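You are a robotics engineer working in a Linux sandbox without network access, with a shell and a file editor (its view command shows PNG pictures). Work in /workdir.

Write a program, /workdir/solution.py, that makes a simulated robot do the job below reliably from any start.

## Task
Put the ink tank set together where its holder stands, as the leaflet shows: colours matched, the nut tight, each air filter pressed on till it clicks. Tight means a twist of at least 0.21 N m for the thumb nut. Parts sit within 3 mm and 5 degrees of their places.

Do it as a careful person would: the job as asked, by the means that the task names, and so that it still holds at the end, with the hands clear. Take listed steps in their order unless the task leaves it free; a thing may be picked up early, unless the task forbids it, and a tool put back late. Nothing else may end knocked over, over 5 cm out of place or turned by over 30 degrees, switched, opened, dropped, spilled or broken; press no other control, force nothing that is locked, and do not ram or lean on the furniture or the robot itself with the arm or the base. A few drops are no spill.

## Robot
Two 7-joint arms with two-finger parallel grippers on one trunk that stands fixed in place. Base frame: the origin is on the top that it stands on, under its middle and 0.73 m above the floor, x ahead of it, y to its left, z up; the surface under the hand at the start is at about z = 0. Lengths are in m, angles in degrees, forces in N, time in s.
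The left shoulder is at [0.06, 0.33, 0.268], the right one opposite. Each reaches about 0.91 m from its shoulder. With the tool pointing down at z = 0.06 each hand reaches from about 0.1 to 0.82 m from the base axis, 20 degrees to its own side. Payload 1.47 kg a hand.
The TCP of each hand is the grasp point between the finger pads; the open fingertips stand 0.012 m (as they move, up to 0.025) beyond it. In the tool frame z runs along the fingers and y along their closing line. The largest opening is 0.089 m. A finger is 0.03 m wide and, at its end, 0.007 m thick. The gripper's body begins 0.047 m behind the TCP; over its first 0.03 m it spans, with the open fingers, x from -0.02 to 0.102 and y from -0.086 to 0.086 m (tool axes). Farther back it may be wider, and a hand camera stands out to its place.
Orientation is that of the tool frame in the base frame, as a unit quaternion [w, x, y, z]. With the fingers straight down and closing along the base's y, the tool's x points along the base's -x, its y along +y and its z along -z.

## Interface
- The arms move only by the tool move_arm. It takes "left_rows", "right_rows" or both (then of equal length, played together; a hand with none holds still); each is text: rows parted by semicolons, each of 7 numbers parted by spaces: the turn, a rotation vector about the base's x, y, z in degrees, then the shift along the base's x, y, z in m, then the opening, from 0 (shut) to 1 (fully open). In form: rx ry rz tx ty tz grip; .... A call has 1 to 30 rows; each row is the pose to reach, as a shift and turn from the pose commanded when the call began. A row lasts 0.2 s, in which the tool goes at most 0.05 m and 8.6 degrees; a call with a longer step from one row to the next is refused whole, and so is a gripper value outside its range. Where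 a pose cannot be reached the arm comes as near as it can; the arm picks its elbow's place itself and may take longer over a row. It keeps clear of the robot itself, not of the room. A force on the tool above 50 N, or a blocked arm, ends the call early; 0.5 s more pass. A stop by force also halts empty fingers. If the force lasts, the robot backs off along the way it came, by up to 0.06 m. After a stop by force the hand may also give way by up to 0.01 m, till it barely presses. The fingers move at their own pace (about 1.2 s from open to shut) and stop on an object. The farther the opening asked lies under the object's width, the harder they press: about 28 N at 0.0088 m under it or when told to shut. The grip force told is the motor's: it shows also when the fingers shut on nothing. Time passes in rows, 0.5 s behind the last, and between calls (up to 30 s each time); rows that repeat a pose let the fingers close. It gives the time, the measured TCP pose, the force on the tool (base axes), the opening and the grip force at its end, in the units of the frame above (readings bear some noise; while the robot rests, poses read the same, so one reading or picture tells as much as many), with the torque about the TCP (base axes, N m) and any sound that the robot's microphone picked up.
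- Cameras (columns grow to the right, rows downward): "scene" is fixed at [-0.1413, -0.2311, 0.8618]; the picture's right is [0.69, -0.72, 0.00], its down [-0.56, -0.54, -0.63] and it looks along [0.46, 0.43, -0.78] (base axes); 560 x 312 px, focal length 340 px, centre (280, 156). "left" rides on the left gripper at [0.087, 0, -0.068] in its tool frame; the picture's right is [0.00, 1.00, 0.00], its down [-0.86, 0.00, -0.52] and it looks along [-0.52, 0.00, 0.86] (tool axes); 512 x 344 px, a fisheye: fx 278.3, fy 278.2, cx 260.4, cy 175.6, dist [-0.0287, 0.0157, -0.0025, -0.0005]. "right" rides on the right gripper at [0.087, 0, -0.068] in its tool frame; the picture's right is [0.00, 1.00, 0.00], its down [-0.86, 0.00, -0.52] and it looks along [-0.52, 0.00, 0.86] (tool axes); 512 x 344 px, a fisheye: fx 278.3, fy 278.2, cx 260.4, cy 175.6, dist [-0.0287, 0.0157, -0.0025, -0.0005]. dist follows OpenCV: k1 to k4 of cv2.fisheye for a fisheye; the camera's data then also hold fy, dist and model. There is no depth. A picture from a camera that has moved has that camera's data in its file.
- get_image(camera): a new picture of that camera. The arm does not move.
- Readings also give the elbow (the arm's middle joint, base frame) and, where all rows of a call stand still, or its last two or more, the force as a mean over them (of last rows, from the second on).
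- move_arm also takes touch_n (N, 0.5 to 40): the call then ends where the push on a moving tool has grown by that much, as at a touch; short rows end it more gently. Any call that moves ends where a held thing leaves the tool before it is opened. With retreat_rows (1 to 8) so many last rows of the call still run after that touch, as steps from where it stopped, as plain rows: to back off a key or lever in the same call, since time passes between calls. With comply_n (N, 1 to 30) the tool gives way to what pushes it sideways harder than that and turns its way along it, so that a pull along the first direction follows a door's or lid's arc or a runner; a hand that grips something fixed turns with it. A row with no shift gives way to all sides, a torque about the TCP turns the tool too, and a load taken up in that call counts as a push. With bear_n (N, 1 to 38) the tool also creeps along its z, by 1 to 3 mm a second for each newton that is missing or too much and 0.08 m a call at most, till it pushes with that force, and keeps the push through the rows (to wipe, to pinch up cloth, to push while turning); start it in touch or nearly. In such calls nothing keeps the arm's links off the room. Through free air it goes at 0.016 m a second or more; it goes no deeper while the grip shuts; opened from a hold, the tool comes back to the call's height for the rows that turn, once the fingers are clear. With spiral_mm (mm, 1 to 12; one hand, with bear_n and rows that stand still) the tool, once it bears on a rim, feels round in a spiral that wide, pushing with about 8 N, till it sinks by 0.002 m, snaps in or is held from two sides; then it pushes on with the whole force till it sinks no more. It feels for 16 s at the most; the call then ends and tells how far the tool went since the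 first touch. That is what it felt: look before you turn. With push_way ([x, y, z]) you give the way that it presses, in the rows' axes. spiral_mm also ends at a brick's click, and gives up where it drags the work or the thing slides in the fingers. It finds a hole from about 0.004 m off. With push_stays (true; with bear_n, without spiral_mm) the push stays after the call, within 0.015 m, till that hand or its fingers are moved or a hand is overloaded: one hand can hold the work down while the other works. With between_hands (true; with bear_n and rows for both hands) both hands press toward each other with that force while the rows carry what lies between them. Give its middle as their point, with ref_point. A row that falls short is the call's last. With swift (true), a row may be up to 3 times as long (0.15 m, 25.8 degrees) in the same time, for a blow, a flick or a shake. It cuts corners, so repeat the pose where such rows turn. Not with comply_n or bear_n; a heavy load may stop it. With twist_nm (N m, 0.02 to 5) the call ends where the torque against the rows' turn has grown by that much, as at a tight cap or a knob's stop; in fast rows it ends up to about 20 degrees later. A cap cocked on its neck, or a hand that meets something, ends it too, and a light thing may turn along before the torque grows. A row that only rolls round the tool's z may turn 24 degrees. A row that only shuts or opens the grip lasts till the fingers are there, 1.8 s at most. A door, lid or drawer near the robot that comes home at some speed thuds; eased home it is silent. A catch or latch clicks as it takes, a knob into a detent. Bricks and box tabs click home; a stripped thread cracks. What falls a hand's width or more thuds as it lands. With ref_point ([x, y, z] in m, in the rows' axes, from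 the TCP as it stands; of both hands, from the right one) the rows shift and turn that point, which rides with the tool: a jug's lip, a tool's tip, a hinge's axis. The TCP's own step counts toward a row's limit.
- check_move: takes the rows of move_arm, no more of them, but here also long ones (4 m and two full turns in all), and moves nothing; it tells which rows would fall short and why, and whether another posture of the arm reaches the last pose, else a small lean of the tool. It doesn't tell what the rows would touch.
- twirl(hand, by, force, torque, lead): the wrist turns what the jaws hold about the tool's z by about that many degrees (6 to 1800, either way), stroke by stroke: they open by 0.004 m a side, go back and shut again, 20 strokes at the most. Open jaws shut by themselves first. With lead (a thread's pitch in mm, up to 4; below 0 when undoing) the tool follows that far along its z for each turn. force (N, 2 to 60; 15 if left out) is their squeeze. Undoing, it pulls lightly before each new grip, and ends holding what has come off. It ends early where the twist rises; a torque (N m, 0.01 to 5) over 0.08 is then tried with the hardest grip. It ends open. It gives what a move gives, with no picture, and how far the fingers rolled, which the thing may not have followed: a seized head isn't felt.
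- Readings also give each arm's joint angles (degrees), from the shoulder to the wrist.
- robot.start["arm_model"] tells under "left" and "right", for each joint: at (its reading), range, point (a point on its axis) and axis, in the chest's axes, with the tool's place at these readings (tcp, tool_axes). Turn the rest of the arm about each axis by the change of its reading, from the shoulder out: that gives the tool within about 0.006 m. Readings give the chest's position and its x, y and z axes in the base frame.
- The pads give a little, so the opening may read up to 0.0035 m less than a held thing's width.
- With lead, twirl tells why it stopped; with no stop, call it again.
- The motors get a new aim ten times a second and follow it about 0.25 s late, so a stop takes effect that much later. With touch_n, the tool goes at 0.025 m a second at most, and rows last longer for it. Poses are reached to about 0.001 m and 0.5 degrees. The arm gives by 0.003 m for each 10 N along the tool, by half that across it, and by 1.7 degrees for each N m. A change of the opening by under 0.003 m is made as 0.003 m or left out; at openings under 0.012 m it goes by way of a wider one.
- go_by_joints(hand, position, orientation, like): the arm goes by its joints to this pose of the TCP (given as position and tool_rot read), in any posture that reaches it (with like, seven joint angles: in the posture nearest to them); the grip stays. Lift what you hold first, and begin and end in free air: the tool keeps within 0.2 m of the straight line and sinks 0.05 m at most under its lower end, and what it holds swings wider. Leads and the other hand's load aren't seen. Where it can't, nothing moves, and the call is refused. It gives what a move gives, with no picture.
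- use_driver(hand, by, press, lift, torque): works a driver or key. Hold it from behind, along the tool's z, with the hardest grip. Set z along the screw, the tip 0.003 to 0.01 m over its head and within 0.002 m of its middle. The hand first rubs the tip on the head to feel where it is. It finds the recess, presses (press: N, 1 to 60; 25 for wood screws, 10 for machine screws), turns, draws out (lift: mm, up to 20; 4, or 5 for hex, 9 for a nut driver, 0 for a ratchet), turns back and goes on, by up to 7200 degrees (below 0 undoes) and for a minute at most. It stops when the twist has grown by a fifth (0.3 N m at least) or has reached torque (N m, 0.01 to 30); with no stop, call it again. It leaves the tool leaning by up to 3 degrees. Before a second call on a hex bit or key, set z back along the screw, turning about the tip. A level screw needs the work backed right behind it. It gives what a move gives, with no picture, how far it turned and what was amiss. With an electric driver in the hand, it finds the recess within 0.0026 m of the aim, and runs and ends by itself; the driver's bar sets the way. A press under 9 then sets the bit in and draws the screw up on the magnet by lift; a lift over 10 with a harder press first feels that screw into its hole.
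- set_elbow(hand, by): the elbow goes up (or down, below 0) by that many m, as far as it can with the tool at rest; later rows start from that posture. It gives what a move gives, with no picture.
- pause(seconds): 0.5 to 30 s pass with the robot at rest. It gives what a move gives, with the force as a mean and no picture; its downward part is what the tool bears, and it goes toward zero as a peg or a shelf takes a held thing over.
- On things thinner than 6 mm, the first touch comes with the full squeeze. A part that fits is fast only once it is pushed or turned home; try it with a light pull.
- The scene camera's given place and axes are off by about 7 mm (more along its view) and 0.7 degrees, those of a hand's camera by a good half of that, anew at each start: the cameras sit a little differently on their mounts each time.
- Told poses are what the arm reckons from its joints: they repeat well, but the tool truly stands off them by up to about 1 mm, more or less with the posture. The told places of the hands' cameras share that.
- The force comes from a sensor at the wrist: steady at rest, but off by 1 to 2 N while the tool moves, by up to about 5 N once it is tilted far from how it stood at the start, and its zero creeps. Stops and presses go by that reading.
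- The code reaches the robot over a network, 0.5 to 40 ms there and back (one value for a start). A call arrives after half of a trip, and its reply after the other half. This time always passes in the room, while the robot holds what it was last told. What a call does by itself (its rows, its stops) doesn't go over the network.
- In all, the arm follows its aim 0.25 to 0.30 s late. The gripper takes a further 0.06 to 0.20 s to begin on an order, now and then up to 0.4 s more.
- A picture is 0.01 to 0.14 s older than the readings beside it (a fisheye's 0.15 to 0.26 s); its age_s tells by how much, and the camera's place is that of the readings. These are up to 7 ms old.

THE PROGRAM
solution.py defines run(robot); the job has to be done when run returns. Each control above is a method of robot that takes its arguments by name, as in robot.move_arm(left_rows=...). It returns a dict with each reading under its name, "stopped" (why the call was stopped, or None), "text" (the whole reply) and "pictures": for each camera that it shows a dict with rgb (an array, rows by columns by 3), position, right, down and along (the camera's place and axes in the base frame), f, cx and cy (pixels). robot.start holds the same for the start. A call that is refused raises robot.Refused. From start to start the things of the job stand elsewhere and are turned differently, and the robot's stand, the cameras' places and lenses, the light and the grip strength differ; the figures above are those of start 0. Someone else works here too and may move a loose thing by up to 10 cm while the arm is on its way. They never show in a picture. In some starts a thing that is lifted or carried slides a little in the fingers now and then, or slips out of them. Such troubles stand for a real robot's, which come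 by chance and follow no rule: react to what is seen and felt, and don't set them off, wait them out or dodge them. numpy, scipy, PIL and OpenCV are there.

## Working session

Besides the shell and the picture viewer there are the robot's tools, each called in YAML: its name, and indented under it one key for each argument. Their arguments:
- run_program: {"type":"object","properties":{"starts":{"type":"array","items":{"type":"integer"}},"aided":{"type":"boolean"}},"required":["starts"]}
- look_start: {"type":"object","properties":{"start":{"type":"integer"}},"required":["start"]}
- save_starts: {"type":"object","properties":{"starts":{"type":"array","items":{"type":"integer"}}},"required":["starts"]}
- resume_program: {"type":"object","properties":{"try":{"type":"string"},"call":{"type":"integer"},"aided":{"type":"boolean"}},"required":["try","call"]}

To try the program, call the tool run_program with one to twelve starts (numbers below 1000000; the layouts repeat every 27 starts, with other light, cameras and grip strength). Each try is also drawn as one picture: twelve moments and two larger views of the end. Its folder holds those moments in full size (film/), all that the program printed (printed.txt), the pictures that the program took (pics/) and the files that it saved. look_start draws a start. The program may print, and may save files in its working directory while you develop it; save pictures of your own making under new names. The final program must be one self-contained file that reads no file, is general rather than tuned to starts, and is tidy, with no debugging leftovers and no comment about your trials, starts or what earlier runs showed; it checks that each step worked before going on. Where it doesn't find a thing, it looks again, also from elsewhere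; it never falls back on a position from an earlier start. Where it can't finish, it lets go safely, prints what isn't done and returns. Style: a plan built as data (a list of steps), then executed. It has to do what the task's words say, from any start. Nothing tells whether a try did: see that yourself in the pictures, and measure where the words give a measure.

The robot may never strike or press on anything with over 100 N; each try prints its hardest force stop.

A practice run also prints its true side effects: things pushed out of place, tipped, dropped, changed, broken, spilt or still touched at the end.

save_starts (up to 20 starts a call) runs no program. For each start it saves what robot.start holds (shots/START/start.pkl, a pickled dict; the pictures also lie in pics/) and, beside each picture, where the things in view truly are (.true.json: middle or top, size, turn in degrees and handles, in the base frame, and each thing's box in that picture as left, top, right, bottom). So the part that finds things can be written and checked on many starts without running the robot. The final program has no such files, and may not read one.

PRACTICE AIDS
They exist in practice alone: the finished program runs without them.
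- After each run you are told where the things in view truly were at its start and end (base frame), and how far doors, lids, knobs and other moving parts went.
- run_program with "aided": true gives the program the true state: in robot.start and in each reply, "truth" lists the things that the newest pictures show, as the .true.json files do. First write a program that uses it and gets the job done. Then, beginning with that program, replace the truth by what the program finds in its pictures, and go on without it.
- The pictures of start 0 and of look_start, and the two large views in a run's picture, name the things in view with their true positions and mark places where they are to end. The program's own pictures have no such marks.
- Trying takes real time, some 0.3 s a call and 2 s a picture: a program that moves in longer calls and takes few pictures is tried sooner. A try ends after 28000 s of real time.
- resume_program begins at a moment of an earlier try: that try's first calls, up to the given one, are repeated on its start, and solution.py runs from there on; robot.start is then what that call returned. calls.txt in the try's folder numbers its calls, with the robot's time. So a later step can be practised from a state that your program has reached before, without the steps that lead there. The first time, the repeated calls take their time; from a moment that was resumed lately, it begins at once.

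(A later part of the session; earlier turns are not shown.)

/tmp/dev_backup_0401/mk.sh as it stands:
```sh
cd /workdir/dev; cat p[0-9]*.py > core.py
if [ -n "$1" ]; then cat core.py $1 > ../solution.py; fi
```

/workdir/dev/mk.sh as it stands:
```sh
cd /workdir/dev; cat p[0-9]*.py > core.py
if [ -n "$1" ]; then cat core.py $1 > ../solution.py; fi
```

```bash
cd /workdir/dev; sed -n 1,260p p9_job.py
```

```text
# ---------------------------------------------------------------- the job

SWEEP = [((0.16, 0.55), 0), ((0.40, 0.50), 0), ((0.27, 0.56), -90), ((0.28, 0.30), -90), ((0.15, 0.15), 0),
         ((0.40, 0.17), 0), ((0.28, 0.05), 90), ((0.28, -0.18), 90), ((0.39, -0.12), 0), ((0.15, -0.12), 0)]
RESTING = (0.01, 0.01, STILL, STILL, STILL, 0.2)  # slack of a pose that can only have been pushed along
STANDING = (0.002, 0.002, 0.0003, 0.001, 0.001, 0.003)  # and of the holder's from one view to the next
SEATED = (0.0005, 0.0005, 0.0005, 0.003, 0.003, 0.003)  # and of a part in its seat
TRIES = 10


@dataclass
class Seat:
    """A part's place in the holder's frame, with two heights over it."""
    at: np.ndarray
    rim: float  # where the part first meets what it goes into or onto
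    rest: float = 0.0  # where it comes to rest till it is turned or pressed home


def make_seats(inks):
    lid = POCKET_FLOOR + LID_TOP
    seats = {"clamp bar": Seat(shift(z=lid), STUD_TOP - lid),
             "thumb nut": Seat(shift(z=lid + BAR_THICK), 0.011, 0.0056)}
    for name, ink in INKS.items():
        y = POCKETS[inks.index(ink)]
        seats[f"{name} tank"] = Seat(shift(SPIGOT, y, POCKET_FLOOR), HOLDER_TOP - POCKET_FLOOR)
        seats[f"{name} filter"] = Seat(shift(0, y, POCKET_FLOOR + NIPPLE_TOP - 0.0087), 0.0068, 0.0013)
    return seats


def levelled(at, about=(0, 0, 0)):
    """The same pose without its tilt; the point about stays where it is."""
    rot = turn(Z, heading(at[:3, 0]))
    return pose(rot, apply(at, about) - rot @ about)


class Job:
    """The steps that a plan is made of. Each raises Trouble unless it has seen or felt that it worked."""

    def __init__(self, robot):
        self.things = make_things()
        self.holder = self.things["holder"]
        self.room = Room([Chain(robot.start, hand).shoulder for hand in ("left", "right")], list(self.things.values()))
        self.arms = [Arm(robot, hand, self.room) for hand in ("left", "right")]
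        self.bodies = [arm.body for arm in self.arms]
        self.arm = None  # the one at work
        self.inks = self.seats = None
        self.fitted, self.clicked, self.astray = [], [], []
        self.sweeps = 0
        self.troubled = False

    # ---- looking

    def employ(self, arm):
        """Put this arm to work, with the other one parked out of its way."""
        if arm is not self.arm:
            idle = self.arms[arm is self.arms[0]]
            idle.body.neighbour = arm.body.balls(arm.joints)
            idle.travel(idle.body.parking)
            for one, other in permutations(self.arms):
                one.body.neighbour = other.body.balls(other.body.chain.inverse(other.body.parking)[0])
            self.arm = arm
        if self.seats and not arm.calibrated:
            views = self.circle(self.holder.middle, 4)
            balance(arm.lens, views)
            self.calibrate(views)

    def sweep(self):
        """Views of the whole area, from other sides each time."""
        self.sweeps += 1
        turned, slant = (0, 150, -70)[self.sweeps % 3 - 1], 20 if self.sweeps < 4 else 35
        return sum((self.arm.look_at(np.r_[xy, 0.02], side + turned, slant, 0.36) for xy, side in SWEEP), [])

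    def circle(self, target, count, distance=0.25):
        """Close views of a place from all round."""
        outward = heading(target - self.arm.body.chain.shoulder)
        sides = outward + (np.arange(count) - (count - 1) / 2) * 360 / count
        if self.arm.joints[6] > 0:
            sides = sides[::-1]
        views = sum((self.arm.look_at(target, side, 32, distance) for side in sides), [])
        if not views:
            raise Trouble("there is no way to get a close look")
        return views

    def calibrate(self, views):
        """Find how the hand's camera truly sits, and with it where and which way round the holder stands."""
        lens, holder, fits = self.arm.lens, self.holder, []
        for offset in product((0, -0.008, 0.008), repeat=2):
            lens.error = error = np.r_[offset, np.zeros(4)]
            for sighting, flip in product(Search(self.room, holder, views).run(holder.middle, 0.15)[:1], (0, 180)):
                start = levelled(sighting.at) @ shift(SPIGOT) @ pose(turn(Z, flip)) @ shift(-SPIGOT)
                start[2, 3], lens.error = BOARD_TOP, error
                fits.append((*calibrate(lens, holder.shape, start, views, self.room.others(holder)), lens.error))
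            if any(share > 0.72 for _, share, _ in fits):
                break
        if not any(share > 0.52 for _, share, _ in fits):
            lens.error = np.zeros(6)
            raise Trouble("the holder doesn't look as it should")
        at, _, lens.error = max(fits, key=lambda fit: fit[1])
        holder.at, self.arm.calibrated = levelled(at), True

    def read_patches(self, views):
        """The inks that the holder's patches ask for, pocket by pocket."""
        votes = np.zeros((len(POCKETS), BLACK + 1))
        for view, (k, y) in product(views, enumerate(POCKETS)):
            points = apply(self.holder.at, [(x, y + d, z) for x, z in ((-0.033, POCKET_FLOOR), (-0.023, 0.022))
                                            for d in (-0.007, 0, 0.007)])
            uv = view.project(points)
            shown = view.lens.shows(uv) & (view.cast(unit(points - view.camera[:3, 3]), self.room.others())[0] == PATCH)
            votes[k] += [sample(like, uv) @ shown for like in view.like[:BLACK + 1]]
        inks = max(permutations(INKS.values()), key=lambda order: votes[range(len(order)), order].sum())
        if (votes.argmax(1) == inks).sum() < 3:
            raise Trouble("the holder's patches can't be read")
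        return inks

    def assembly(self, *but):
        """The holder's shape with the parts that are in it."""
        parts = [solid.shifted(self.seats[part.name].at[:3, 3])
                 for part in self.fitted if part not in but for solid in part.shape.solids]
        return Shape(holder_shape(self.inks).solids + parts, 0.005)

    def confirm(self, thing, guess, strictness=1.0):
        """Look for a thing closely round where it is guessed to be."""
        least = strictness * thing.plain
        for _ in range(2):
            middle = apply(guess, thing.shape.middle)
            search = Search(self.room, thing, self.circle(middle, 3, 0.23 + 0.6 * thing.shape.radius))
            sightings = search.run(middle, 0.16)[:1]
            if not any(sighting.rank > least for sighting in sightings):
                sightings.append(search.fit(guess, LEANING))
            best = max(sightings, key=lambda sighting: sighting.rank)
            if np.linalg.norm(apply(best.at, thing.shape.middle) - middle) < 0.04:
                if best.rank > least:
                    self.room.place(thing, best.at)
                return best.rank > least
            guess = best.at
        return False

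    def locate(self, thing, sweeps=3):
        """Make sure where a thing is: first where it was, then wherever new sweeps suggest."""
        if thing.at is not None and self.confirm(thing, thing.at):
            return True
        for strictness in (1.0, 0.85, 0.7)[:sweeps]:
            sightings = Search(self.room, thing, self.sweep()).run()
            if any(self.confirm(thing, sighting.at, strictness) for sighting in sightings[:3]):
                return True
        if thing is not self.holder:
            thing.at = None
        return False

    def watch(self, view, near, *but):
        """Make sure that the loose things round a place still are where they were."""
        moved = []
        for thing in self.room.things:
            if thing not in but and thing.at is not None and np.linalg.norm(thing.middle[:2] - near[:2]) < 0.22:
                match = view.match(thing.shape, thing.at, 3, self.room.others(thing))
                if match.expected > 20 and match.weight.sum() < 0.25 * match.expected and thing.doubts < 2:
                    thing.doubts += 1
                    moved.append(thing)
        if moved:
            raise Trouble(f"the {moved[0].name} is no longer where it was", *moved)

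    def follow_holder(self, seat):
        """Look at the holder from where the hand is, which also shows how a part sits in the fingers."""
        holder, view = self.holder, self.arm.look()
        at, share = refine(holder.shape, holder.at, [view], STANDING, self.room.others(holder), reaches=(5, 3, 2, 2))
        if share < 0.4:
            raise Trouble("the holder is no longer where it was", holder)
        holder.at = levelled(at, seat.at[:3, 3])
        return view

    def seat_of(self, part):
        return self.holder.at @ self.seats[part.name].at

    def sits(self, thing):
        """Whether a part has been found at its seat."""
        seat = self.seats[thing.name]
        off = inv(self.seat_of(thing)) @ thing.at
        turned = 0 if thing.is_round else min(gap(off, pose(turn(Z, spin)))[1] for spin in thing.spins)
        return (math.hypot(*apply(off, thing.shape.middle)[:2] - thing.shape.middle[:2]) < 0.003
                and -0.004 < off[2, 3] < seat.rest + 0.004 and max(turned, tilt_of(off) / (1 + thing.is_round)) < 5)

    def seen_height(self, part, views, *heights):
        """At which of these heights over its seat the views show a part, or None."""
        others = [(self.assembly(part), self.holder.at), *self.room.others(self.holder, part)]
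        at = self.seat_of(part)
        share, height = max((refine(part.shape, shift(z=height) @ at, views, SEATED, others, reaches=(3, 2))[1], height)
                            for height in set(heights))
        return height if share > (0.12 if part.paint == METAL else 0.3) else None

    # ---- handling

    def take(self, thing, move):
        arm = self.arm
        arm.travel(move.take)
        arm.set_grip(move.width + 2 * GAP)
        view, take = arm.look(), move.take
        self.watch(view, thing.middle, thing)
        for closer in True, False:
            at, share = refine(thing.shape, thing.at, [view], RESTING, self.room.others(thing))
            if share < 0.35 - 0.12 * thing.doubts or math.dist(apply(at, thing.shape.middle), thing.middle) > 0.006:
                thing.doubts += 1
                raise Trouble(f"the {thing.name} is no longer where it was", thing)
            take, thing.at = at @ inv(thing.at) @ take, at
            if not closer or gap(arm.tool, take)[0] < 0.11:
                break
            arm.go(backed(take, 0.07))
            view = arm.look()
        arm.go(backed(take, gap(arm.tool, take)[0] - 0.005))
        if arm.creep(take) > 0.003:
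            raise arm.give_up(f"the hand met something on its way to the {thing.name}", thing)
        if arm.stopped:
            arm.step(0.001 * Z)
        short = apply(inv(arm.tool), take[:3, 3]) * (1, 0, 1)
        arm.take_up(thing, shift(*short) @ move.held, move.width)
        arm.rise()

    def put_down(self, *ups):
        """Put the part in the hand down on a free spot, with the first of these axes up that can be."""
        arm, thing = self.arm, self.arm.load
        arm.look()
        place = choose_place(self.bodies, arm.body, thing, arm.held, arm.width, ups, self.seat_of(thing))
        if place is None:
            raise Trouble(f"there is no place for the {thing.name}")
        arm.travel(place @ inv(arm.held))
        self.watch(arm.look(), place[:3, 3])
        tool = place @ inv(arm.held)
        if arm.creep(backed(tool, 0.012)) > 0.003 or arm.creep(shift(z=0.008) @ tool) > 0.003:
            raise arm.give_up(f"something is in the way of the {thing.name}")
        arm.creep(shift(z=-DROP - 0.002) @ tool, 4.0)
        arm.release()
        arm.rise()

    def drag(self, thing):
        """Draw a part that no hand can grip a little way into the open."""
        choice = choose_drag(self.bodies, thing)
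        if choice is None:
            raise Trouble(f"no hand gets at the {thing.name}")
        k, tool, way = choice
        self.employ(self.arms[k])
        arm = self.arm
        arm.travel(tool)
        arm.set_grip(0.0)
        arm.go(backed(tool, 0.03))
        if arm.creep(shift(z=-0.003) @ tool, 4.0) > 0.013:
            raise arm.give_up(f"the hand met something on its way to the {thing.name}", thing)
        arm.rows(np.outer(np.arange(1, 31) / 30, [0, 0, 0, *way]), bear_n=5)
        arm.rise()

    def free(self, thing):
        """Make room for a grip on a cornered part: put a neighbour aside, or else draw the part into the open."""
        points = thing.shape.outline(thing.at)
        nearness = {other: overlap(points, other.shape, other.at) for other in self.room.things[1:]
                    if other is not thing and other.at is not None}
        for other in sorted(nearness, key=nearness.get, reverse=True):
            choice = nearness[other] > -0.03 and self.locate(other, 1) and choose_move(self.bodies, other, None)
            if choice:
                k, move = choice
                self.employ(self.arms[k])
```

```bash
cd /workdir/dev; sed -n 261,520p p9_job.py
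```

```text
                self.take(other, move)
                self.put_down(move.up, *other.ups)
                return
        self.drag(thing)

    def lower(self, seat, twin):
        """Let the part in the hand down onto its seat; tell whether it got there."""
        arm = self.arm

        def over(height):
            return shift(z=height) @ self.holder.at @ twin @ inv(arm.held)

        def spare():
            return arm.tool[2, 3] - over(seat.rest)[2, 3]

        if arm.creep(over(seat.rim + 0.012)) > 0.003:
            return False
        self.follow_holder(seat)
        arm.go(over(seat.rim + 0.005))
        arm.step(np.zeros(3))
        tare, slack = arm.force, min(0.006, (seat.rim - seat.rest) / 2)
        for reach_mm in 2, 4, None:
            arm.creep(shift(z=-spare() - 0.004) @ arm.tool)
            if abs(spare()) > slack:
                arm.look()  # it may only have slid in the fingers
            if abs(spare()) < slack:
                return True
            if reach_mm and spare() > 0:
                arm.feel_for_hole(reach_mm, tare)
        return False

    def insert(self, seat):
        arm, thing = self.arm, self.arm.load
        twins = thing.twins(seat.at)

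        def merits():
            return arm.body.appraise(self.holder.at @ twins @ inv(arm.held), arm.width, self.room.obstacles())

        best = merits().argmax()
        arm.travel(self.holder.at @ twins[best] @ inv(arm.held))
        arm.heard = ""
        for _ in range(2):
            self.follow_holder(seat)
            if not np.isfinite(merits()[best]):
                raise Trouble(f"the {thing.name} can't be fitted as it is held")
            if self.lower(seat, twins[best]) or "snap" in arm.heard:
                break
            arm.rise()
        else:
            raise Trouble(f"the {thing.name} doesn't go on", self.holder)
        arm.release()
        thing.at = shift(z=seat.rest) @ self.seat_of(thing)
        if "snap" in arm.heard:
            self.clicked.append(thing)
        arm.go(shift(z=0.05) @ arm.tool)
        if self.seen_height(thing, [self.follow_holder(seat)], seat.rest, 0.0) is None:
            raise Trouble(f"the {thing.name} doesn't look seated")

    def come_over(self, thing, width, tips):
        """Bring the fingers, that far open, to just over a fitted round part; tell the pose with their tips at that height."""
        seat = self.seats[thing.name]
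        held = shift(z=finger_reach(width) + tips) @ pose(turn(X, 180))
        twins, others = thing.twins(seat.at), [(self.assembly(thing), self.holder.at), *self.room.obstacles(self.holder)]
        for arm in sorted(self.arms, key=lambda a: a is not self.arm):
            merit = arm.body.appraise(self.holder.at @ twins @ inv(held), width, others)
            if np.isfinite(merit).any():
                break
        else:
            raise Trouble(f"no hand gets at the {thing.name}")
        self.employ(arm)
        place = twins[merit.argmax()] @ inv(held)
        if gap(arm.tool, self.holder.at @ place)[1] < 20 and math.dist(arm.tool[:2, 3], (self.holder.at @ place)[:2, 3]) < 0.015:
            arm.go(shift(z=0.04) @ self.holder.at @ place)
        else:
            arm.travel(self.holder.at @ place)
        self.follow_holder(seat)
        return self.holder.at @ place

    def recover(self):
        """Get the hand free and up, find what is astray, and put down what the hand still holds."""
        arm = self.arm
        if arm:
            if not arm.load and arm.grip == 0:
                arm.release()
            arm.rise()
        while self.astray:
            thing = self.astray.pop()
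            if thing in self.room.things:
                self.locate(thing, 3 if thing is self.holder else 1)
        if arm and arm.load:
            self.put_down(*arm.load.ups)
        self.troubled = False

    # ---- the steps

    def survey(self):
        """Find the board, the holder, the inks that it asks for and the loose parts."""
        self.seats = None
        self.employ(self.arms[0])
        views = self.sweep()
        balance(self.arm.lens, views)
        sightings = self.room.find_board(views) and Search(self.room, self.holder, views).run()
        if not sightings:
            raise Trouble("the holder isn't found")
        self.holder.at = sightings[0].at
        close = self.circle(self.holder.middle, 4)
        self.calibrate(close)
        self.inks = self.read_patches(close)
        self.holder.shape = self.assembly()
        self.room.find_board(views + close)
        for thing in list(self.things.values())[1:]:
            thing.at, sightings = None, Search(self.room, thing, views + close).run()
            if sightings and sightings[0].rank > thing.plain:
                thing.at = sightings[0].at
            elif not any(self.confirm(thing, sighting.at) for sighting in sightings[:3]):
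                self.locate(thing, 1)
            if len(thing.props) > 1 and thing.at is not None and thing.at[2, 3] > BOARD_TOP + BLOCK_HEIGHT / 2:
                self.room.fixtures["blocks"] = blocks_shape(), thing.at
        self.seats = make_seats(self.inks)

    def fit(self, name):
        """Bring a part to its seat, by way of a free spot where it can't be taken as it has to go in."""
        thing, seat = self.things[name], self.seats[name]
        for _ in range(5):
            if not self.locate(thing):
                raise Hopeless(f"the {name} isn't found")
            if self.sits(thing):
                break
            choice = choose_move(self.bodies, thing, self.seat_of(thing))
            if choice is None:
                self.free(thing)
                continue
            k, move = choice
            self.employ(self.arms[k])
            self.take(thing, move)
            if move.up is None:
                self.insert(seat)
                break
            self.put_down(move.up, *thing.ups)
        else:
            raise Trouble(f"the {name} can't be taken as it has to go in")
        self.room.things.remove(thing)
        self.fitted.append(thing)
        self.holder.shape = self.assembly()
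        for other in self.room.things:
            other.doubts = 0

    def tighten(self, name):
        """Run the nut down till it takes the torque, and try that it holds; where it binds on the way, back it off."""
        nut, seat = self.things[name], self.seats[name]
        width = nut.holds[0].width
        height = np.clip(nut.at[2, 3] - self.seat_of(nut)[2, 3], 0, seat.rest)
        for backing in (), (-1,), (-2,):
            home, arm = self.come_over(nut, width, 0.014)[:3, 3], self.arm
            arm.set_grip(width + 2 * GAP)
            for turns in *backing, *[2] * 6:
                if arm.creep(tool_down(home + height * Z, heading(arm.tool[:3, 0]))) > 0.003:
                    raise Trouble("the hand met something on its way to the nut", self.holder)
                height = max(0.0, height - PITCH * arm.twirl(turns))
                nut.at = shift(z=height) @ self.seat_of(nut)
                if turns > 0 and arm.stopped and arm.resists_twist(NUT_TEST):
                    break
            else:
                raise Trouble("the nut doesn't get tight")
            arm.go(shift(z=0.05) @ arm.tool)
            if height < 0.001 or self.seen_height(nut, [self.follow_holder(seat)], 0.0, 0.004) == 0:
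                return
        raise Trouble("the nut binds before it is down")

    def click(self, name):
        """Press a filter home with the shut fingertips."""
        thing = self.things[name]
        if thing in self.clicked:
            return
        top = self.come_over(thing, 0.0, FILTER_HEIGHT)
        arm = self.arm
        arm.set_grip(0.0)
        arm.go(shift(z=0.01) @ top)
        arm.heard = ""
        if not 0.001 < arm.creep(shift(z=-0.004) @ top, 3.0) < 0.011:
            raise Trouble(f"the {name} isn't felt where it should be", self.holder)
        if "snap" not in arm.heard and not arm.press_till_click():
            raise Trouble(f"the {name} doesn't click")
        self.clicked.append(thing)

    def review(self):
        """Look at the finished set from all round."""
        holder = self.holder
        views = self.circle(holder.middle, 3, 0.27)
        holder.at = levelled(refine(holder.shape, holder.at, views, STANDING, self.room.others(holder))[0])
        for part in self.fitted:
            if self.seen_height(part, views, 0.0) is None:
                raise Trouble(f"the {part.name} doesn't look seated")

    def withdraw(self):
        if self.arm:
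            self.arm.travel(self.arm.body.parking)


# ---------------------------------------------------------------- the plan

@dataclass(eq=False)
class Step:
    title: str
    action: callable
    arguments: tuple = ()
    needs: tuple = ()  # the steps that have to have worked before it
    tries: int = TRIES


def make_plan(job):
    survey = Step("find the holder and the parts", job.survey, tries=3)
    tanks = [Step(f"put the {ink} tank into its pocket", job.fit, (f"{ink} tank",), (survey,)) for ink in INKS]
    bar = Step("lay the clamp bar over the tanks", job.fit, ("clamp bar",), tuple(tanks))
    nut = Step("put the thumb nut on the stud", job.fit, ("thumb nut",), (bar,))
    tight = Step("tighten the thumb nut", job.tighten, ("thumb nut",), (nut,), 3)
    plan = [survey, *tanks, bar, nut, tight]
    for ink in INKS:
        on = Step(f"put the {ink} filter on its tank", job.fit, (f"{ink} filter",), (nut,))
        plan += [on, Step(f"press the {ink} filter till it clicks", job.click, (f"{ink} filter",), (on,), 4)]
    return plan + [Step("check the finished set", job.review, (), tuple(plan), 2),
                   Step("take the hands clear", job.withdraw, tries=4)]


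def attempt(robot, job, step):
    """Try a step till it has worked; tell whether it has."""
    for _ in range(step.tries):
        try:
            if job.troubled:
                job.recover()
            step.action(*step.arguments)
            return True
        except (Trouble, robot.Refused) as trouble:
            print(f"{step.title}: {trouble}")
            job.troubled = True
            job.astray += [thing for thing in getattr(trouble, "astray", ()) if thing not in job.astray]
            if isinstance(trouble, Hopeless):
                break
    return False


def run(robot):
    job = Job(robot)
    undone = []
    for step in make_plan(job):
        if any(need in undone for need in step.needs) or not attempt(robot, job, step):
            undone.append(step)
    print("Not done: " + "; ".join(step.title for step in undone) if undone else "The set is put together.")
```

```bash
cd /workdir/dev; cat t_seed.py t_plan.py tp.sh t_drop.py; ls ../runs/015_start28 ../runs/017_start58; du -sh ../runs; ls -la ../runs/015_start28/calls.pkl ../runs/017_start58/calls.pkl
```

```text
"""t_seed.py RUN...: survey replay; rank of the true seed and result per thing"""
import sys
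from devlib import *
from replay import loadcalls
from tr import calls
def surveyviews(tag,n=14):
    V=[]; last=None; start=None
    for name,kw,o in calls(tag):
        if name=='start': start=o; p=dict(o['pictures']['left']); p['rgb']=cv2.imdecode(p['rgb'],1); lens=Lens(p)
        if name=='get_image':
            p=dict(o['pictures']['left']); p['rgb']=cv2.imdecode(p['rgb'],1)
            V.append(View(p,lens,toolof(last,'left'),last['left_opening']))
            if len(V)==n: break
        elif isinstance(o,dict): last=o
    for p in start['pictures'].values(): p['rgb']=cv2.imdecode(p['rgb'],1)
    return start,lens,V
class R:
    class Refused(Exception): pass
def setup(tag):
    start,lens,V=surveyviews(tag); r=R(); r.start=start
    job=Job(r); job.arm=job.arms[0]; job.arm.lens=lens
    balance(lens,V[:10]); job.room.find_board(V[:10])
    job.holder.at=Search(job.room,job.holder,V[:10]).run()[0].at
    for v in V[10:]: v.develop()
    job.calibrate(V[10:]); job.inks=job.read_patches(V[10:]); job.holder.shape=job.assembly(); job.room.find_board(V)
    return job,V
if __name__=='__main__':
  for tag in sys.argv[1:]:
    s=int(tag.split('start')[1]); T=truth(s); job,V=setup(tag); out=[]
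    for t in list(job.things.values())[1:]:
        S=Search(job.room,t,V); tr=T.get(tname(t.name))
        sd=S.seeds(None,0,30)
        rank=-1
        if tr:
            d=np.linalg.norm(sd-tr['centre'][:2],axis=1); rank=int(np.flatnonzero(d<t.shape.radius*.8)[0]) if (d<t.shape.radius*.8).any() else 99
        r=S.run(); t.at=r[0].at if r else None
        if len(t.props)>1 and r and t.at[2,3]>0.015: job.room.fixtures['blocks']=blocks_shape(),t.at
        c=compare(t,T)
        if rank>0 or c[0] in 'Bm' or r[0].rank<t.plain+.1: out.append('%s rank %d %s %s'%(t.name,rank,c,r and 'sh %.2f q %.2f'%(r[0].share,r[0].quality)))
    print(tag,'|'.join(out),flush=True)
import sys,time; sys.path.insert(0,'/workdir/dev')
from devlib import *
def seats():
    S={}
    for n,y in zip(INKS,POCKETS): S[n+' tank']=shift(SPIGOT,y,POCKET_FLOOR); S[n+' filter']=shift(0,y,0.1005)
    S['clamp bar']=shift(0,0,.088); S['thumb nut']=shift(0,0,.098); return S
ORDER=[n+' tank' for n in INKS]+['clamp bar','thumb nut']+[n+' filter' for n in INKS]
KNOWN={(0,'black tank'):(73,Y),(4,'cyan filter'):(-177,Y),(7,'yellow filter'):(16,Y),(8,'thumb nut'):(180,Y),(11,'black tank'):(153,-X),(13,'yellow filter'):(86,Y),(14,'magenta tank'):(-126,-Y),(16,'black tank'):(132,-Y),(17,'magenta tank'):(-171,-X),(24,'black tank'):(148,Y)}
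def world(s,flip=0):
    st=pickle.load(open(f'/workdir/shots/{s}/start.pkl','rb')); T=truth(s)
    th=make_things(); room=Room([np.array((.06,.33,.268)),np.array((.06,-.33,.268))],list(th.values()))
    b=T['blue project board']; at=shift(*b['centre'][:2],0); xs,ys=np.array([-.17,.17]),np.array([-.37,.37])
    room.board=Shape([box(xs,ys,(-.01,.009),BOARD)]),at; room.ground.append((Shape([box(xs*1.012,ys*1.006,(-.1,.009),BOARD)]),at))
    room.fixtures['leaflet']=Shape([box((0, 0.03), around(0, 0.54), (0, 0.34), HIDDEN)]), at @ pose(turn(Y, 35), (xs[1] + 0.012, 0, 0))
    room.fixtures["wall"] = Shape([box((0, 0.1), around(0, 2.0), (0, 1.0), HIDDEN)]), at @ shift(xs[1] + 0.21)
    for n,t in th.items():
        tr=T.get(tname(n))
        if tr is None and n=='holder': tr=truth(0)[tname(n)]
        if tr is None: print('no truth',n); continue
        off=np.array([0.002,0,.055] if n=='holder' else [0,0,.05] if 'tank' in n else [0,0,.005] if 'bar' in n else [0,0,.014] if 'nut' in n else [0,0,.0105])
        R=turn(Z,tr['yaw']+90)
        if tr['tilt']>150: R=upward(-Z)
        elif tr['tilt']>45:
            h,up=KNOWN.get((s,n),(tr['yaw']+flip,Y)); R=upward(up); R=turn(Z,h-heading(R[:,2]))@R
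        elif tr['tilt']>5: R=turn(Y,-tr['tilt'])@R
        t.at=pose(R,tr['centre']-R@off)
    room.fixtures['blocks']=blocks_shape(),th['clamp bar'].at.copy()
    bodies=[Body(st,h,room) for h in('left','right')]
    for a,b in (bodies,bodies[::-1]): a.neighbour=b.balls(b.chain.inverse(b.parking)[0])
    return st,th,room,bodies
if __name__=='__main__':
  for a in sys.argv[1:]:
    s,flip=(int(a[:-1]),180) if a[-1]=='f' else (int(a),0)
    st,th,room,bodies=world(s,flip); S=seats(); out=[]; t0=time.time()
    for n in ORDER:
        t=th[n]
        if t.at is None: continue
        seat=th['holder'].at@S[n]
        for k in range(4):
            t1=time.time(); r=choose_move(bodies,t,seat)
            if r is None: out.append('\n   NONE %s %s'%(n,t.middle)); break
            k,m=r; B=bodies[k]
            places,costs=(t.twins(seat),0) if m.up is None else resting_places(B,t,m.up)
            mm=B.appraise(places@inv(m.held),m.width,room.obstacles(t))-costs; P=places[mm.argmax()]
            if k or m.up is not None or m.merit<7.5 or mm.max()<7:
                out.append('\n   %s %s at %s merit %.1f/%.1f w %.3f tilt %.0f/%.0f %s t %.1f'%('LR'[k],n,t.middle.round(3),m.merit,mm.max(),m.width,180-tilt_of(m.take),180-tilt_of(P@inv(m.held)),'' if m.up is None else 'stage %s %s'%(m.up.round(1),P[:2,3].round(2)),time.time()-t1))
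            if min(clearance(carried(m.take[None],hb),hb[:,3],room.barred)[0] for hb in [hand_balls(m.width+.012)])<.012: out.append('\n      near base %s %.3f'%(n,min(clearance(carried(m.take[None],hb),hb[:,3],room.barred)[0] for hb in [hand_balls(m.width+.012)])))
            t.at=P if m.up is None else t.rested(np.eye(3) if t.is_round and m.up[2]>.5 else P[:3,:3],apply(P,t.shape.middle)[:2],.009)
            if m.up is None: break
        t.at=seat
    print(a,'t %.0f'%(time.time()-t0),''.join(out),flush=True)
cd /workdir/dev; sh mk.sh; export OMP_NUM_THREADS=1 OPENBLAS_NUM_THREADS=1; (python3 t_plan.py 0 1 2 3 4 5 5f 6 6f 7 8 9 10 11 12 13 > /tmp/o1 2>&1 & python3 t_plan.py 14 15 16 17 18 18f 19 19f 20 21 22 23 23f 24 25 26 > /tmp/o2 2>&1; wait); cat /tmp/o1 /tmp/o2
"""t_drop.py NAME N SEED: random resting poses after a fall; does the planner get the part to its seat?"""
from t_plan import *
name=sys.argv[1].replace('_',' '); rng=np.random.default_rng(int(sys.argv[3])); bad=0; N=int(sys.argv[2]); stages=[]
def pts(t): return np.vstack([s.edges(s.middle+Z,0.004)[0] for s in t.shape.bulk])
for it in range(N):
    s=int(rng.integers(27)); st,th,room,bodies=world(s); t=th[name]; H=th['holder']
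    if t.at is None: continue
    S=make_seats((1,2,3,4)); done=ORDER[:ORDER.index(name)]
    H.shape=Shape(holder_shape().solids+[x.shifted(S[n].at[:3,3]) for n in done for x in th[n].shape.solids])
    for n in done: room.things.remove(th[n])
    P=pts(t); a=t.middle[:2]; b=(H.at@S[name].at)[:2,3]; obs=room.others(t); edge=[(room.board[0],room.board[1])]
    def gapat(at,lev): return clearance(apply(at,P)[None],np.zeros(len(P)),obs+(edge if lev==0 else []))[0]
    while True:
        xy=a+(b-a)*max(0,rng.uniform(-.6,1))+rng.normal(0,.03,2); up=t.ups[rng.integers(len(t.ups))] if rng.random()<.4 or not t.is_round else Y
        rot=turn(Z,rng.uniform(0,360))@upward(up); lev=.009*(room.inside_board(xy)>0)
        if gapat(t.rested(rot,xy,lev+1e-4),lev)>0.0005: break
    roll=up is Y and t.is_round; d=(np.cross(rot[:,2],Z)[:2] if roll else unit(rng.normal(size=2))); hit=False
    for k in range(int(rng.uniform(0,.3 if 'filter' in name and roll else .1)/.001)):
        n=xy+.001*d; l2=min(lev,.009*(room.inside_board(n)>-.012)) if roll else lev
        if (n<TABLE[0]).any() or (n>TABLE[1]).any(): break
        if gapat(t.rested(rot,n,l2+1e-4),l2)<0.0002:
            hit=True
            if roll and rng.random()<.6:   # swing parallel to the wall
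                best=max(range(-50,51,2),key=lambda y:gapat(t.rested(turn(Z,y)@rot,xy,lev+1e-4),lev)); rot=turn(Z,best)@rot; d=(turn(Z,best)@np.r_[d,0])[:2]; roll=False; continue
            break
        xy,lev=n,l2
    t.at=t.rested(rot,xy,lev); room.place(t,t.at); first=t.at.copy(); out=[]; t0=time.time()
    for k in range(7):
        r=choose_move(bodies,t,H.at@S[name].at)
        if r is None:
            d=choose_drag(bodies,t)
            if d is None: out.append('NONE'); break
            out.append('drag%s%.0f'%('LR'[d[0]],180-tilt_of(d[1]))); t.at=shift(*d[2]*(.5 if t.is_round else 1))@t.at; continue
        j,m=r; B=bodies[j]; out.append('%s%.0f%s'%('LR'[j],m.merit,'s' if abs(m.held[1,2])>.2 else ''))
        if m.up is None: break
        room.things.remove(t); Q=choose_place(bodies,B,t,m.held,m.width,(m.up,*t.ups),H.at@S[name].at); room.things.append(t)
        t.at=t.rested(np.eye(3) if t.is_round and m.up[2]>.5 else Q[:3,:3],apply(Q,t.shape.middle)[:2],.009)
    else: out.append('LOOP')
    stages.append(len(out))
    if out[-1] in('NONE','LOOP') or len(out)>3 or 'R' in ''.join(out) or 'drag' in ''.join(out) or (len(sys.argv)>4 and 's' in ''.join(out)):
        near=min((clearance(apply(first,P)[None],np.zeros(len(P)),[o])[0],round(o[0].radius,3)) for o in obs)
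        print(s,apply(first,t.shape.middle).round(3),'axis',first[:3,2].round(1),'near %.3f r %.3f'%near,*out,'t %.0f'%(time.time()-t0),flush=True)
    bad+=out[-1] in('NONE','LOOP')
print(name,'bad',bad,'of',len(stages),np.bincount(stages))
../runs/015_start28:
calls.pkl
calls.txt
film.png
log.txt
printed.txt
solution.py

../runs/017_start58:
calls.txt
film.png
log.txt
printed.txt
solution.py
772M	../runs
-rw-r--r-- 1 agent agent 32053886 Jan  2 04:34 ../runs/015_start28/calls.pklls: cannot access '../runs/017_start58/calls.pkl': No such file or directory
```

```bash
cd /workdir/dev; cat devlib.py t_lost.py sm.py; ls ../shots | head -40
```

```text
from core import *
import pickle,json
from PIL import Image
np.set_printoptions(precision=4,suppress=True,linewidth=200)
def truth(s): return {t['name']:t for t in json.load(open(f'/workdir/shots/{s%27}/pics/000_scene.true.json'))['things']}
def toolof(r,h):
    w,x,y,z=r[h+'_tool_rot']; return pose(Rotation.from_quat([x,y,z,w]).as_matrix(),r[h+'_position'])
def whiten(lens,views):
    px=[]
    for v in views:
        u,w=np.meshgrid(np.arange(0,512,3),np.arange(0,220,3))
        g=v.on_level(u,w,0.0)
        ok=(g[...,0]>0.08)&(g[...,0]<0.5)&(g[...,1]>-0.3)&(g[...,1]<0.7)
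        px.append(v.raw[w[ok],u[ok]])
    px=np.vstack(px).astype(float); lum=px.sum(1)
    level=np.percentile(lum,92)
    top=px[(lum>np.percentile(lum,80))&(px.max(1)<250)]
    c=np.median(top/top.sum(1,keepdims=True),0)
    lens.white=c*level
def loadviews(f):
    L=pickle.load(open(f,'rb')); lens={}; V=[]
    for e in L:
        h=e['cam']
        if h not in lens: lens[h]=Lens(e['pic'])
        v=View(e['pic'],lens[h],toolof(e['read'],h),e['read'][h+'_opening']); v.hand=h; v.tag=e['tag']; V.append(v)
    for h in lens:
        vs=[v for v in V if v.hand==h]
        whiten(lens[h],[v for v in vs if v.tag=='survey'] or vs)
        for v in vs: v.develop()
    return V,lens
def draw(v,items,scale=3,crop=None,matches=()):
    im=np.uint8(np.clip(v.raw/v.lens.white*230,0,255))
    im=cv2.resize(im,None,fx=scale,fy=scale,interpolation=cv2.INTER_CUBIC)
    for sh,at in items:
        p=v.borders(sh,at)[0]
        for u in v.project(apply(at,p)) if len(p) else []:
            cv2.circle(im,tuple(np.int32((u+0.5)*scale)),1,(255,0,0),-1)
    for m in matches:
        for u in m.target: cv2.circle(im,tuple(np.int32((u+0.5)*scale)),1,(0,255,0),-1)
    if crop is not None:
        c,(w,h)=crop; u=np.int32((v.project(np.array(c))+.5)*scale)
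        u=np.clip(u,-2000,3000); M=np.float32([[1,0,w/2-u[0]],[0,1,h/2-u[1]]]); im=cv2.warpAffine(im,M,(w,h))
    return im
def sheet(ims,n,f):
    h=max(i.shape[0] for i in ims); w=max(i.shape[1] for i in ims)
    W=np.zeros((h*-(-len(ims)//n),w*n,3),np.uint8)
    for k,i in enumerate(ims): W[h*(k//n):h*(k//n)+i.shape[0],w*(k%n):w*(k%n)+i.shape[1]]=i
    Image.fromarray(W).save(f)
def classmap(v):
    pal=np.array([[0,0,0],[0,255,255],[255,0,255],[255,255,0],[255,0,0],[200,200,200]],float)
    im=np.tensordot(v.like[:6].transpose(1,2,0),pal,1)+v.like[BOARD][...,None]*[0,40,120]
    return np.uint8(np.clip(im,0,255))

import os
def truepose(t):
    """pose of an upright truth entry in my frames"""
    return pose(turn(Z,t['yaw']+90),[*t['centre'][:2],t['foot_top_z'][0]])
def calviews(s):
    errs=pickle.load(open('/workdir/dev/errs2.pkl','rb'))[0]
    V,lens=loadviews(f'/workdir/runs/006_start{s}/log.pkl')
    for h in lens:
        if (s,h) in errs: lens[h].error=np.array(errs[s,h])
    return V,lens
SETS=(0,4,7,8,11,13,14,15,16,17,24,26)
def mkthings(): return list(make_things().values())
def tname(n): return {'holder':'tank holder'}.get(n,n.replace(' tank',' ink tank').replace(' filter',' air filter'))
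def compare(t,T):
    tr=T.get(tname(t.name))
    if tr is None or t.at is None: return 'missing'
    off={'holder':[0.002,0,0.055]}.get(t.name,[0,0,.05] if 'tank' in t.name else [0,0,.005] if 'bar' in t.name else [0,0,.014] if 'nut' in t.name else [0,0,.0105])
    d=(apply(t.at,off)-tr['centre'])*1000; tl=tilt_of(t.at)-tr['tilt']
    yaw=(heading(t.at[:3,0])-tr['yaw']-90+180)%360-180 if not t.is_round and tr['tilt']<45 else 0
    if 'bar' in t.name: yaw=(yaw+90)%180-90
    bad=np.abs(d).max()>2.5 or abs(tl)>5 or abs(yaw)>3
    return ('BAD ' if bad else '')+'d%s tilt %.0f(%+.0f) yaw%+.0f'%(d.round(1).tolist(),tr['tilt'],tl,yaw)
"""t_lost.py RUN name a-b ...: search for a thing in pictures a..b with everything before it fitted"""
from t_seed import *
from mosaic import runviews
from t_plan import ORDER
tag,name=sys.argv[1],sys.argv[2].replace('_',' ')
job,V=setup(tag); job.seats=make_seats(job.inks); lens=job.arm.lens
for t in list(job.things.values())[1:]:
    r=Search(job.room,t,V).run(); t.at=r[0].at if r else None
    if len(t.props)>1: job.room.fixtures['blocks']=blocks_shape(),t.at
for n in ORDER[:ORDER.index(name)]: job.fitted.append(job.things[n]); job.room.things.remove(job.things[n])
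job.holder.shape=job.assembly(); t=job.things[name]; t.at=None
import time
for r in sys.argv[3:]:
    a,b=map(int,r.split('-')); W=runviews(tag,range(a,b+1))
    for v in W: v.lens=lens; v.develop()
    t0=time.time(); S=Search(job.room,t,W); print(r,'seeds',(S.seeds(None,0,12)*1000).round().astype(int).tolist())
    print('   ',' | '.join('%s tilt %.0f q %.2f sh %.2f'%((1000*apply(x.at,t.shape.middle)).round(),tilt_of(x.at),x.quality,x.share) for x in S.run()),'t %.1f'%(time.time()-t0))
"""sm.py PREFIX: troubles and ends of the runs"""
import glob,sys,re
for f in sorted(glob.glob(f'/workdir/runs/{sys.argv[1]}*/log.txt')):
    L=open(f).read().split('\n'); print(f.split('/')[-2],[l for l in L if l][-1][:70])
    for l in L:
        if re.search('TROUBLE|FAILED|REFUSED|limit at|blocked',l): print('    ',l[:130])
0
1
10
11
12
13
14
15
16
17
18
19
2
20
21
22
23
24
25
26
3
4
5
6
7
8
9
```

```bash
cd /workdir; ls -la runs/*/calls.pkl | awk '{print $5/1e6, $9}'; cd dev; sh mk.sh; time sh tp.sh
```

```text
35.2103 runs/012_start0/calls.pkl
29.993 runs/012_start9/calls.pkl
40.347 runs/013_start29/calls.pkl
37.6024 runs/013_start31/calls.pkl
40.7493 runs/013_start33/calls.pkl
4.04483 runs/013_start38/calls.pkl
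32.1731 runs/013_start40/calls.pkl
27.6173 runs/013_start43/calls.pkl
19.264 runs/013_start44/calls.pkl
32.0539 runs/015_start28/calls.pkl
39.6648 runs/015_start32/calls.pkl
28.5834 runs/015_start38/calls.pkl
30.5179 runs/015_start44/calls.pkl
35.8871 runs/015_start47/calls.pkl
31.8963 runs/015_start50/calls.pkl
36.9827 runs/015_start51/calls.pkl
14.242 runs/016_start49/calls.pkl
37.1137 runs/017_start80/calls.pkl
0 t 7 
   L black tank at [0.305 0.611 0.017] merit 9.8/9.2 w 0.050 tilt 30/60 stage [0. 0. 1.] [0.38 0.5 ] t 4.0
1 t 15 
   L magenta tank at [0.154 0.391 0.05 ] merit 8.3/9.5 w 0.034 tilt 50/50 stage [0. 0. 1.] [0.4 0.4] t 5.4
      near base magenta tank 0.011
   L yellow filter at [0.113 0.151 0.011] merit 9.5/9.9 w 0.021 tilt 20/20 stage [0. 0. 1.] [0.42 0.16] t 6.5
2 t 6 
   L black tank at [0.137 0.408 0.05 ] merit 9.6/9.6 w 0.034 tilt 40/40 stage [0. 0. 1.] [0.38 0.48] t 3.7
3 t 11 
   L black tank at [0.222 0.378 0.059] merit 9.8/9.9 w 0.034 tilt 20/20 stage [0. 0. 1.] [0.4 0.4] t 8.0
   L clamp bar at [ 0.232 -0.065  0.026] merit 6.6/9.0 w 0.028 tilt 0/0  t 0.2
4 t 10 
   L cyan filter at [ 0.289 -0.209  0.01 ] merit 6.9/10.0 w 0.021 tilt 18/10 stage [0. 1. 0.] [0.42 0.19] t 4.9
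   L cyan filter at [0.415 0.175 0.019] merit 8.9/9.4 w 0.021 tilt 20/50 stage [ 0.  -0.3  0.9] [0.42 0.18] t 1.9
5 t 21 
   L black tank at [0.154 0.461 0.05 ] merit 9.8/9.8 w 0.050 tilt 30/30 stage [0. 0. 1.] [0.36 0.5 ] t 6.8
   L thumb nut at [0.127 0.171 0.014] merit 9.8/9.8 w 0.030 tilt 30/30 stage [0. 0. 1.] [0.42 0.18] t 10.5
   L black filter at [ 0.341 -0.217  0.01 ] merit 6.6/7.8 w 0.021 tilt 18/60 stage [ 0.  -0.3  0.9] [0.42 0.12] t 0.5
5f t 26 
   L black tank at [0.154 0.461 0.05 ] merit 9.8/9.8 w 0.050 tilt 30/30 stage [0. 0. 1.] [0.36 0.5 ] t 6.9
   L thumb nut at [0.127 0.171 0.014] merit 9.8/9.8 w 0.030 tilt 30/30 stage [0. 0. 1.] [0.42 0.18] t 10.6
   R black filter at [ 0.341 -0.217  0.01 ] merit 8.3/9.0 w 0.021 tilt 15/70 stage [ 0.  -0.3  0.9] [ 0.46 -0.15] t 6.2
6 t 32 
   L magenta tank at [0.137 0.474 0.05 ] merit 9.8/9.8 w 0.034 tilt 30/30 stage [0. 0. 1.] [0.42 0.32] t 8.2
   L black tank at [0.189 0.366 0.059] merit 9.8/9.8 w 0.050 tilt 30/30 stage [0. 0. 1.] [0.4 0.4] t 8.1
   L thumb nut at [0.119 0.154 0.014] merit 9.8/9.9 w 0.030 tilt 20/20 stage [0. 0. 1.] [0.42 0.22] t 11.1
   L cyan filter at [ 0.279 -0.255  0.01 ] merit 8.7/9.3 w 0.021 tilt 10/60 stage [ 0.  -0.3  0.9] [ 0.36 -0.02] t 1.8
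6f t 32 
   L magenta tank at [0.137 0.474 0.05 ] merit 9.8/9.8 w 0.034 tilt 30/30 stage [0. 0. 1.] [0.42 0.32] t 8.3
   L black tank at [0.189 0.366 0.059] merit 9.8/9.8 w 0.050 tilt 30/30 stage [0. 0. 1.] [0.4 0.4] t 7.9
   L thumb nut at [0.119 0.154 0.014] merit 9.8/9.9 w 0.030 tilt 20/20 stage [0. 0. 1.] [0.42 0.22] t 11.3
   L cyan filter at [ 0.279 -0.255  0.01 ] merit 8.4/9.3 w 0.021 tilt 10/60 stage [ 0.  -0.3  0.9] [ 0.36 -0.02] t 2.0
7 t 5 
   L yellow filter at [ 0.133 -0.062  0.01 ] merit 8.9/9.4 w 0.021 tilt 20/50 stage [ 0.  -0.3  0.9] [0.42 0.12] t 1.9
8 t 4 
   L thumb nut at [ 0.166 -0.054  0.015] merit 4.3/7.9 w 0.032 tilt 20/72 stage [0. 0. 1.] [0.42 0.12] t 1.1
9 t 5 
   L yellow filter at [ 0.175 -0.005  0.011] merit 9.1/9.6 w 0.021 tilt 40/40 stage [0. 0. 1.] [0.42 0.12] t 2.4
10 t 3 
11 t 7 
   L black tank at [0.114 0.563 0.025] merit 9.6/9.5 w 0.034 tilt 40/50 stage [0. 0. 1.] [0.36 0.5 ] t 4.3
12 t 11 
   L black tank at [0.214 0.376 0.059] merit 9.8/9.8 w 0.034 tilt 30/30 stage [0. 0. 1.] [0.4 0.4] t 7.9
13 t 17 
   L magenta tank at [0.219 0.358 0.059] merit 9.7/9.9 w 0.050 tilt 20/20 stage [0. 0. 1.] [0.41 0.36] t 8.8
   L thumb nut at [0.11  0.235 0.014] merit 7.3/8.4 w 0.030 tilt 40/50 stage [0. 1. 0.] [0.42 0.25] t 0.9
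   L thumb nut at [0.415 0.235 0.024] merit 9.4/9.2 w 0.030 tilt 40/50 stage [0. 0. 1.] [0.42 0.24] t 2.5
   L yellow filter at [ 0.143 -0.036  0.01 ] merit 7.3/9.4 w 0.021 tilt 20/50 stage [ 0.  -0.3  0.9] [0.42 0.12] t 1.8
14 t 21 
   L magenta tank at [0.12  0.462 0.017] merit 9.8/9.8 w 0.050 tilt 30/30 stage [-0. -1. -0.] [0.45 0.27] t 5.2
   L magenta tank at [0.415 0.235 0.026] merit 9.8/9.3 w 0.050 tilt 30/60 stage [0. 0. 1.] [0.45 0.5 ] t 3.5
   L black tank at [0.161 0.369 0.05 ] merit 9.6/9.6 w 0.050 tilt 40/40 stage [0. 0. 1.] [0.4 0.4] t 4.1
   L yellow filter at [0.19  0.188 0.02 ] merit 8.1/9.8 w 0.021 tilt 30/30 stage [0. 0. 1.] [0.42 0.19] t 5.1
15 t 10 
   L black tank at [0.168 0.428 0.056] merit 9.8/9.6 w 0.034 tilt 27/40 stage [0. 0. 1.] [0.36 0.5 ] t 7.7
   L thumb nut at [0.104 0.026 0.014] merit 6.7/10.0 w 0.030 tilt 0/0  t 0.3
16 t 16 
   L black tank at [0.274 0.605 0.017] merit 9.8/9.3 w 0.050 tilt 30/60 stage [0. 0. 1.] [0.37 0.5 ] t 4.0
   L thumb nut at [0.062 0.172 0.014] merit 9.8/9.8 w 0.030 tilt 30/30 stage [0. 0. 1.] [0.42 0.22] t 9.5
17 t 44 
   L cyan tank at [0.351 0.264 0.059] merit 10.0/10.0 w 0.050 tilt 0/0 stage [0. 0. 1.] [0.39 0.34] t 7.9
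   L cyan tank at [0.385 0.335 0.059] merit 10.0/10.0 w 0.050 tilt 0/0 stage [0. 0. 1.] [0.39 0.34] t 6.8
   L cyan tank at [0.385 0.335 0.059] merit 10.0/10.0 w 0.050 tilt 0/0 stage [0. 0. 1.] [0.39 0.34] t 6.9
   L cyan tank at [0.385 0.335 0.059] merit 10.0/10.0 w 0.050 tilt 0/0 stage [0. 0. 1.] [0.39 0.34] t 6.8
   L magenta tank at [0.065 0.439 0.025] merit 5.8/9.6 w 0.034 tilt 40/40 stage [-1. -0. -0.] [0.37 0.37] t 2.6
      near base magenta tank 0.008
   L magenta tank at [0.385 0.415 0.034] merit 9.6/9.5 w 0.034 tilt 40/50 stage [0. 0. 1.] [0.39 0.42] t 4.3
   L yellow filter at [0.096 0.194 0.011] merit 9.1/9.8 w 0.021 tilt 30/30 stage [0. 0. 1.] [0.36 0.18] t 5.4
18 t 23 
   L magenta tank at [0.124 0.47  0.017] merit 8.9/10.0 w 0.050 tilt 10/10 stage [0. 1. 0.] [0.42 0.4 ] t 5.3
   L magenta tank at [0.415 0.355 0.026] merit 9.8/9.2 w 0.050 tilt 30/60 stage [0. 0. 1.] [0.41 0.36] t 3.9
   L cyan filter at [ 0.287 -0.208  0.01 ] merit 8.1/10.0 w 0.021 tilt 15/0 stage [0. 1. 0.] [0.42 0.13] t 6.0
   L cyan filter at [0.415 0.115 0.019] merit 8.9/9.4 w 0.021 tilt 20/50 stage [ 0.  -0.3  0.9] [0.42 0.12] t 2.1
   L yellow filter at [0.077 0.027 0.011] merit 7.9/9.8 w 0.021 tilt 30/30 stage [0. 0. 1.] [0.42 0.12] t 3.2
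18f t 23 
   L magenta tank at [0.124 0.47  0.017] merit 8.7/10.0 w 0.050 tilt 10/10 stage [0. 1. 0.] [0.42 0.4 ] t 5.5
   L magenta tank at [0.415 0.355 0.026] merit 9.8/9.2 w 0.050 tilt 30/60 stage [0. 0. 1.] [0.41 0.36] t 3.9
   L cyan filter at [ 0.287 -0.208  0.01 ] merit 8.1/10.0 w 0.021 tilt 15/0 stage [0. 1. 0.] [0.42 0.13] t 5.7
   L cyan filter at [0.415 0.115 0.019] merit 8.9/9.4 w 0.021 tilt 20/50 stage [ 0.  -0.3  0.9] [0.42 0.12] t 2.1
   L yellow filter at [0.077 0.027 0.011] merit 7.9/9.8 w 0.021 tilt 30/30 stage [0. 0. 1.] [0.42 0.12] t 3.1
19 t 24 
   L magenta tank at [0.217 0.363 0.059] merit 9.7/9.9 w 0.050 tilt 20/20 stage [0. 0. 1.] [0.42 0.32] t 8.6
   L thumb nut at [0.172 0.278 0.014] merit 6.1/9.6 w 0.030 tilt 40/40 stage [0. 0. 1.] [0.42 0.28] t 5.2
      near base thumb nut 0.011
   L cyan filter at [ 0.281 -0.217  0.01 ] merit 6.5/10.0 w 0.021 tilt 18/10 stage [0. 1. 0.] [0.42 0.25] t 5.2
   L cyan filter at [0.415 0.235 0.019] merit 8.9/9.4 w 0.021 tilt 20/50 stage [ 0.  -0.3  0.9] [0.41 0.24] t 1.8
19f t 22 
   L magenta tank at [0.217 0.363 0.059] merit 9.7/9.9 w 0.050 tilt 20/20 stage [0. 0. 1.] [0.42 0.32] t 8.6
   L thumb nut at [0.172 0.278 0.014] merit 6.1/9.6 w 0.030 tilt 40/40 stage [0. 0. 1.] [0.42 0.28] t 5.1
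      near base thumb nut 0.011
   R cyan filter at [ 0.281 -0.217  0.01 ] merit 7.7/9.0 w 0.021 tilt 15/70 stage [ 0.  -0.3  0.9] [ 0.5  -0.17] t 5.6
20 t 13 
   L thumb nut at [0.088 0.168 0.014] merit 9.8/9.8 w 0.030 tilt 30/30 stage [0. 0. 1.] [0.42 0.19] t 10.3
21 t 9 
   L magenta tank at [0.19  0.417 0.059] merit 9.1/10.0 w 0.034 tilt 10/10 stage [0. 0. 1.] [0.4  0.38] t 6.3
22 t 15 
   L black tank at [0.151 0.389 0.05 ] merit 9.6/9.6 w 0.050 tilt 40/40 stage [0. 0. 1.] [0.37 0.47] t 4.1
   L thumb nut at [0.187 0.232 0.022] merit 8.7/9.6 w 0.030 tilt 40/40 stage [0. 0. 1.] [0.42 0.24] t 7.9
23 t 17 
   L yellow tank at [0.398 0.609 0.017] merit 9.8/9.2 w 0.050 tilt 30/60 stage [0. 0. 1.] [0.4 0.5] t 4.1
   L black tank at [0.109 0.432 0.05 ] merit 9.6/9.6 w 0.034 tilt 40/40 stage [0. 0. 1.] [0.36 0.5 ] t 7.6
   L cyan filter at [ 0.174 -0.128  0.011] merit 9.2/9.8 w 0.021 tilt 30/30 stage [0. 0. 1.] [0.42 0.24] t 2.8
23f t 17 
   L yellow tank at [0.398 0.609 0.017] merit 9.8/9.2 w 0.050 tilt 30/60 stage [0. 0. 1.] [0.4 0.5] t 3.9
   L black tank at [0.109 0.432 0.05 ] merit 9.6/9.6 w 0.034 tilt 40/40 stage [0. 0. 1.] [0.36 0.5 ] t 7.4
   L cyan filter at [ 0.174 -0.128  0.011] merit 9.2/9.8 w 0.021 tilt 30/30 stage [0. 0. 1.] [0.42 0.24] t 2.8
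24 t 17 
   L black tank at [0.118 0.481 0.017] merit 9.5/9.5 w 0.050 tilt 40/50 stage [0. 0. 1.] [0.36 0.5 ] t 4.2
   L thumb nut at [0.127 0.181 0.014] merit 9.8/9.8 w 0.030 tilt 30/30 stage [0. 0. 1.] [0.42 0.18] t 10.1
25 t 21 
   L black tank at [0.204 0.374 0.059] merit 9.8/9.8 w 0.034 tilt 30/30 stage [0. 0. 1.] [0.4 0.4] t 7.9
   L thumb nut at [0.133 0.188 0.014] merit 9.8/9.8 w 0.030 tilt 30/30 stage [0. 0. 1.] [0.42 0.19] t 9.9
26 t 9 
   L magenta tank at [0.229 0.388 0.059] merit 7.4/9.6 w 0.050 tilt 0/0  t 0.1
   L yellow filter at [0.149 0.19  0.011] merit 9.2/9.9 w 0.021 tilt 20/20 stage [0. 0. 1.] [0.42 0.19] t 6.2
real	5m1.140s
user	8m23.885s
sys	0m4.729s
```

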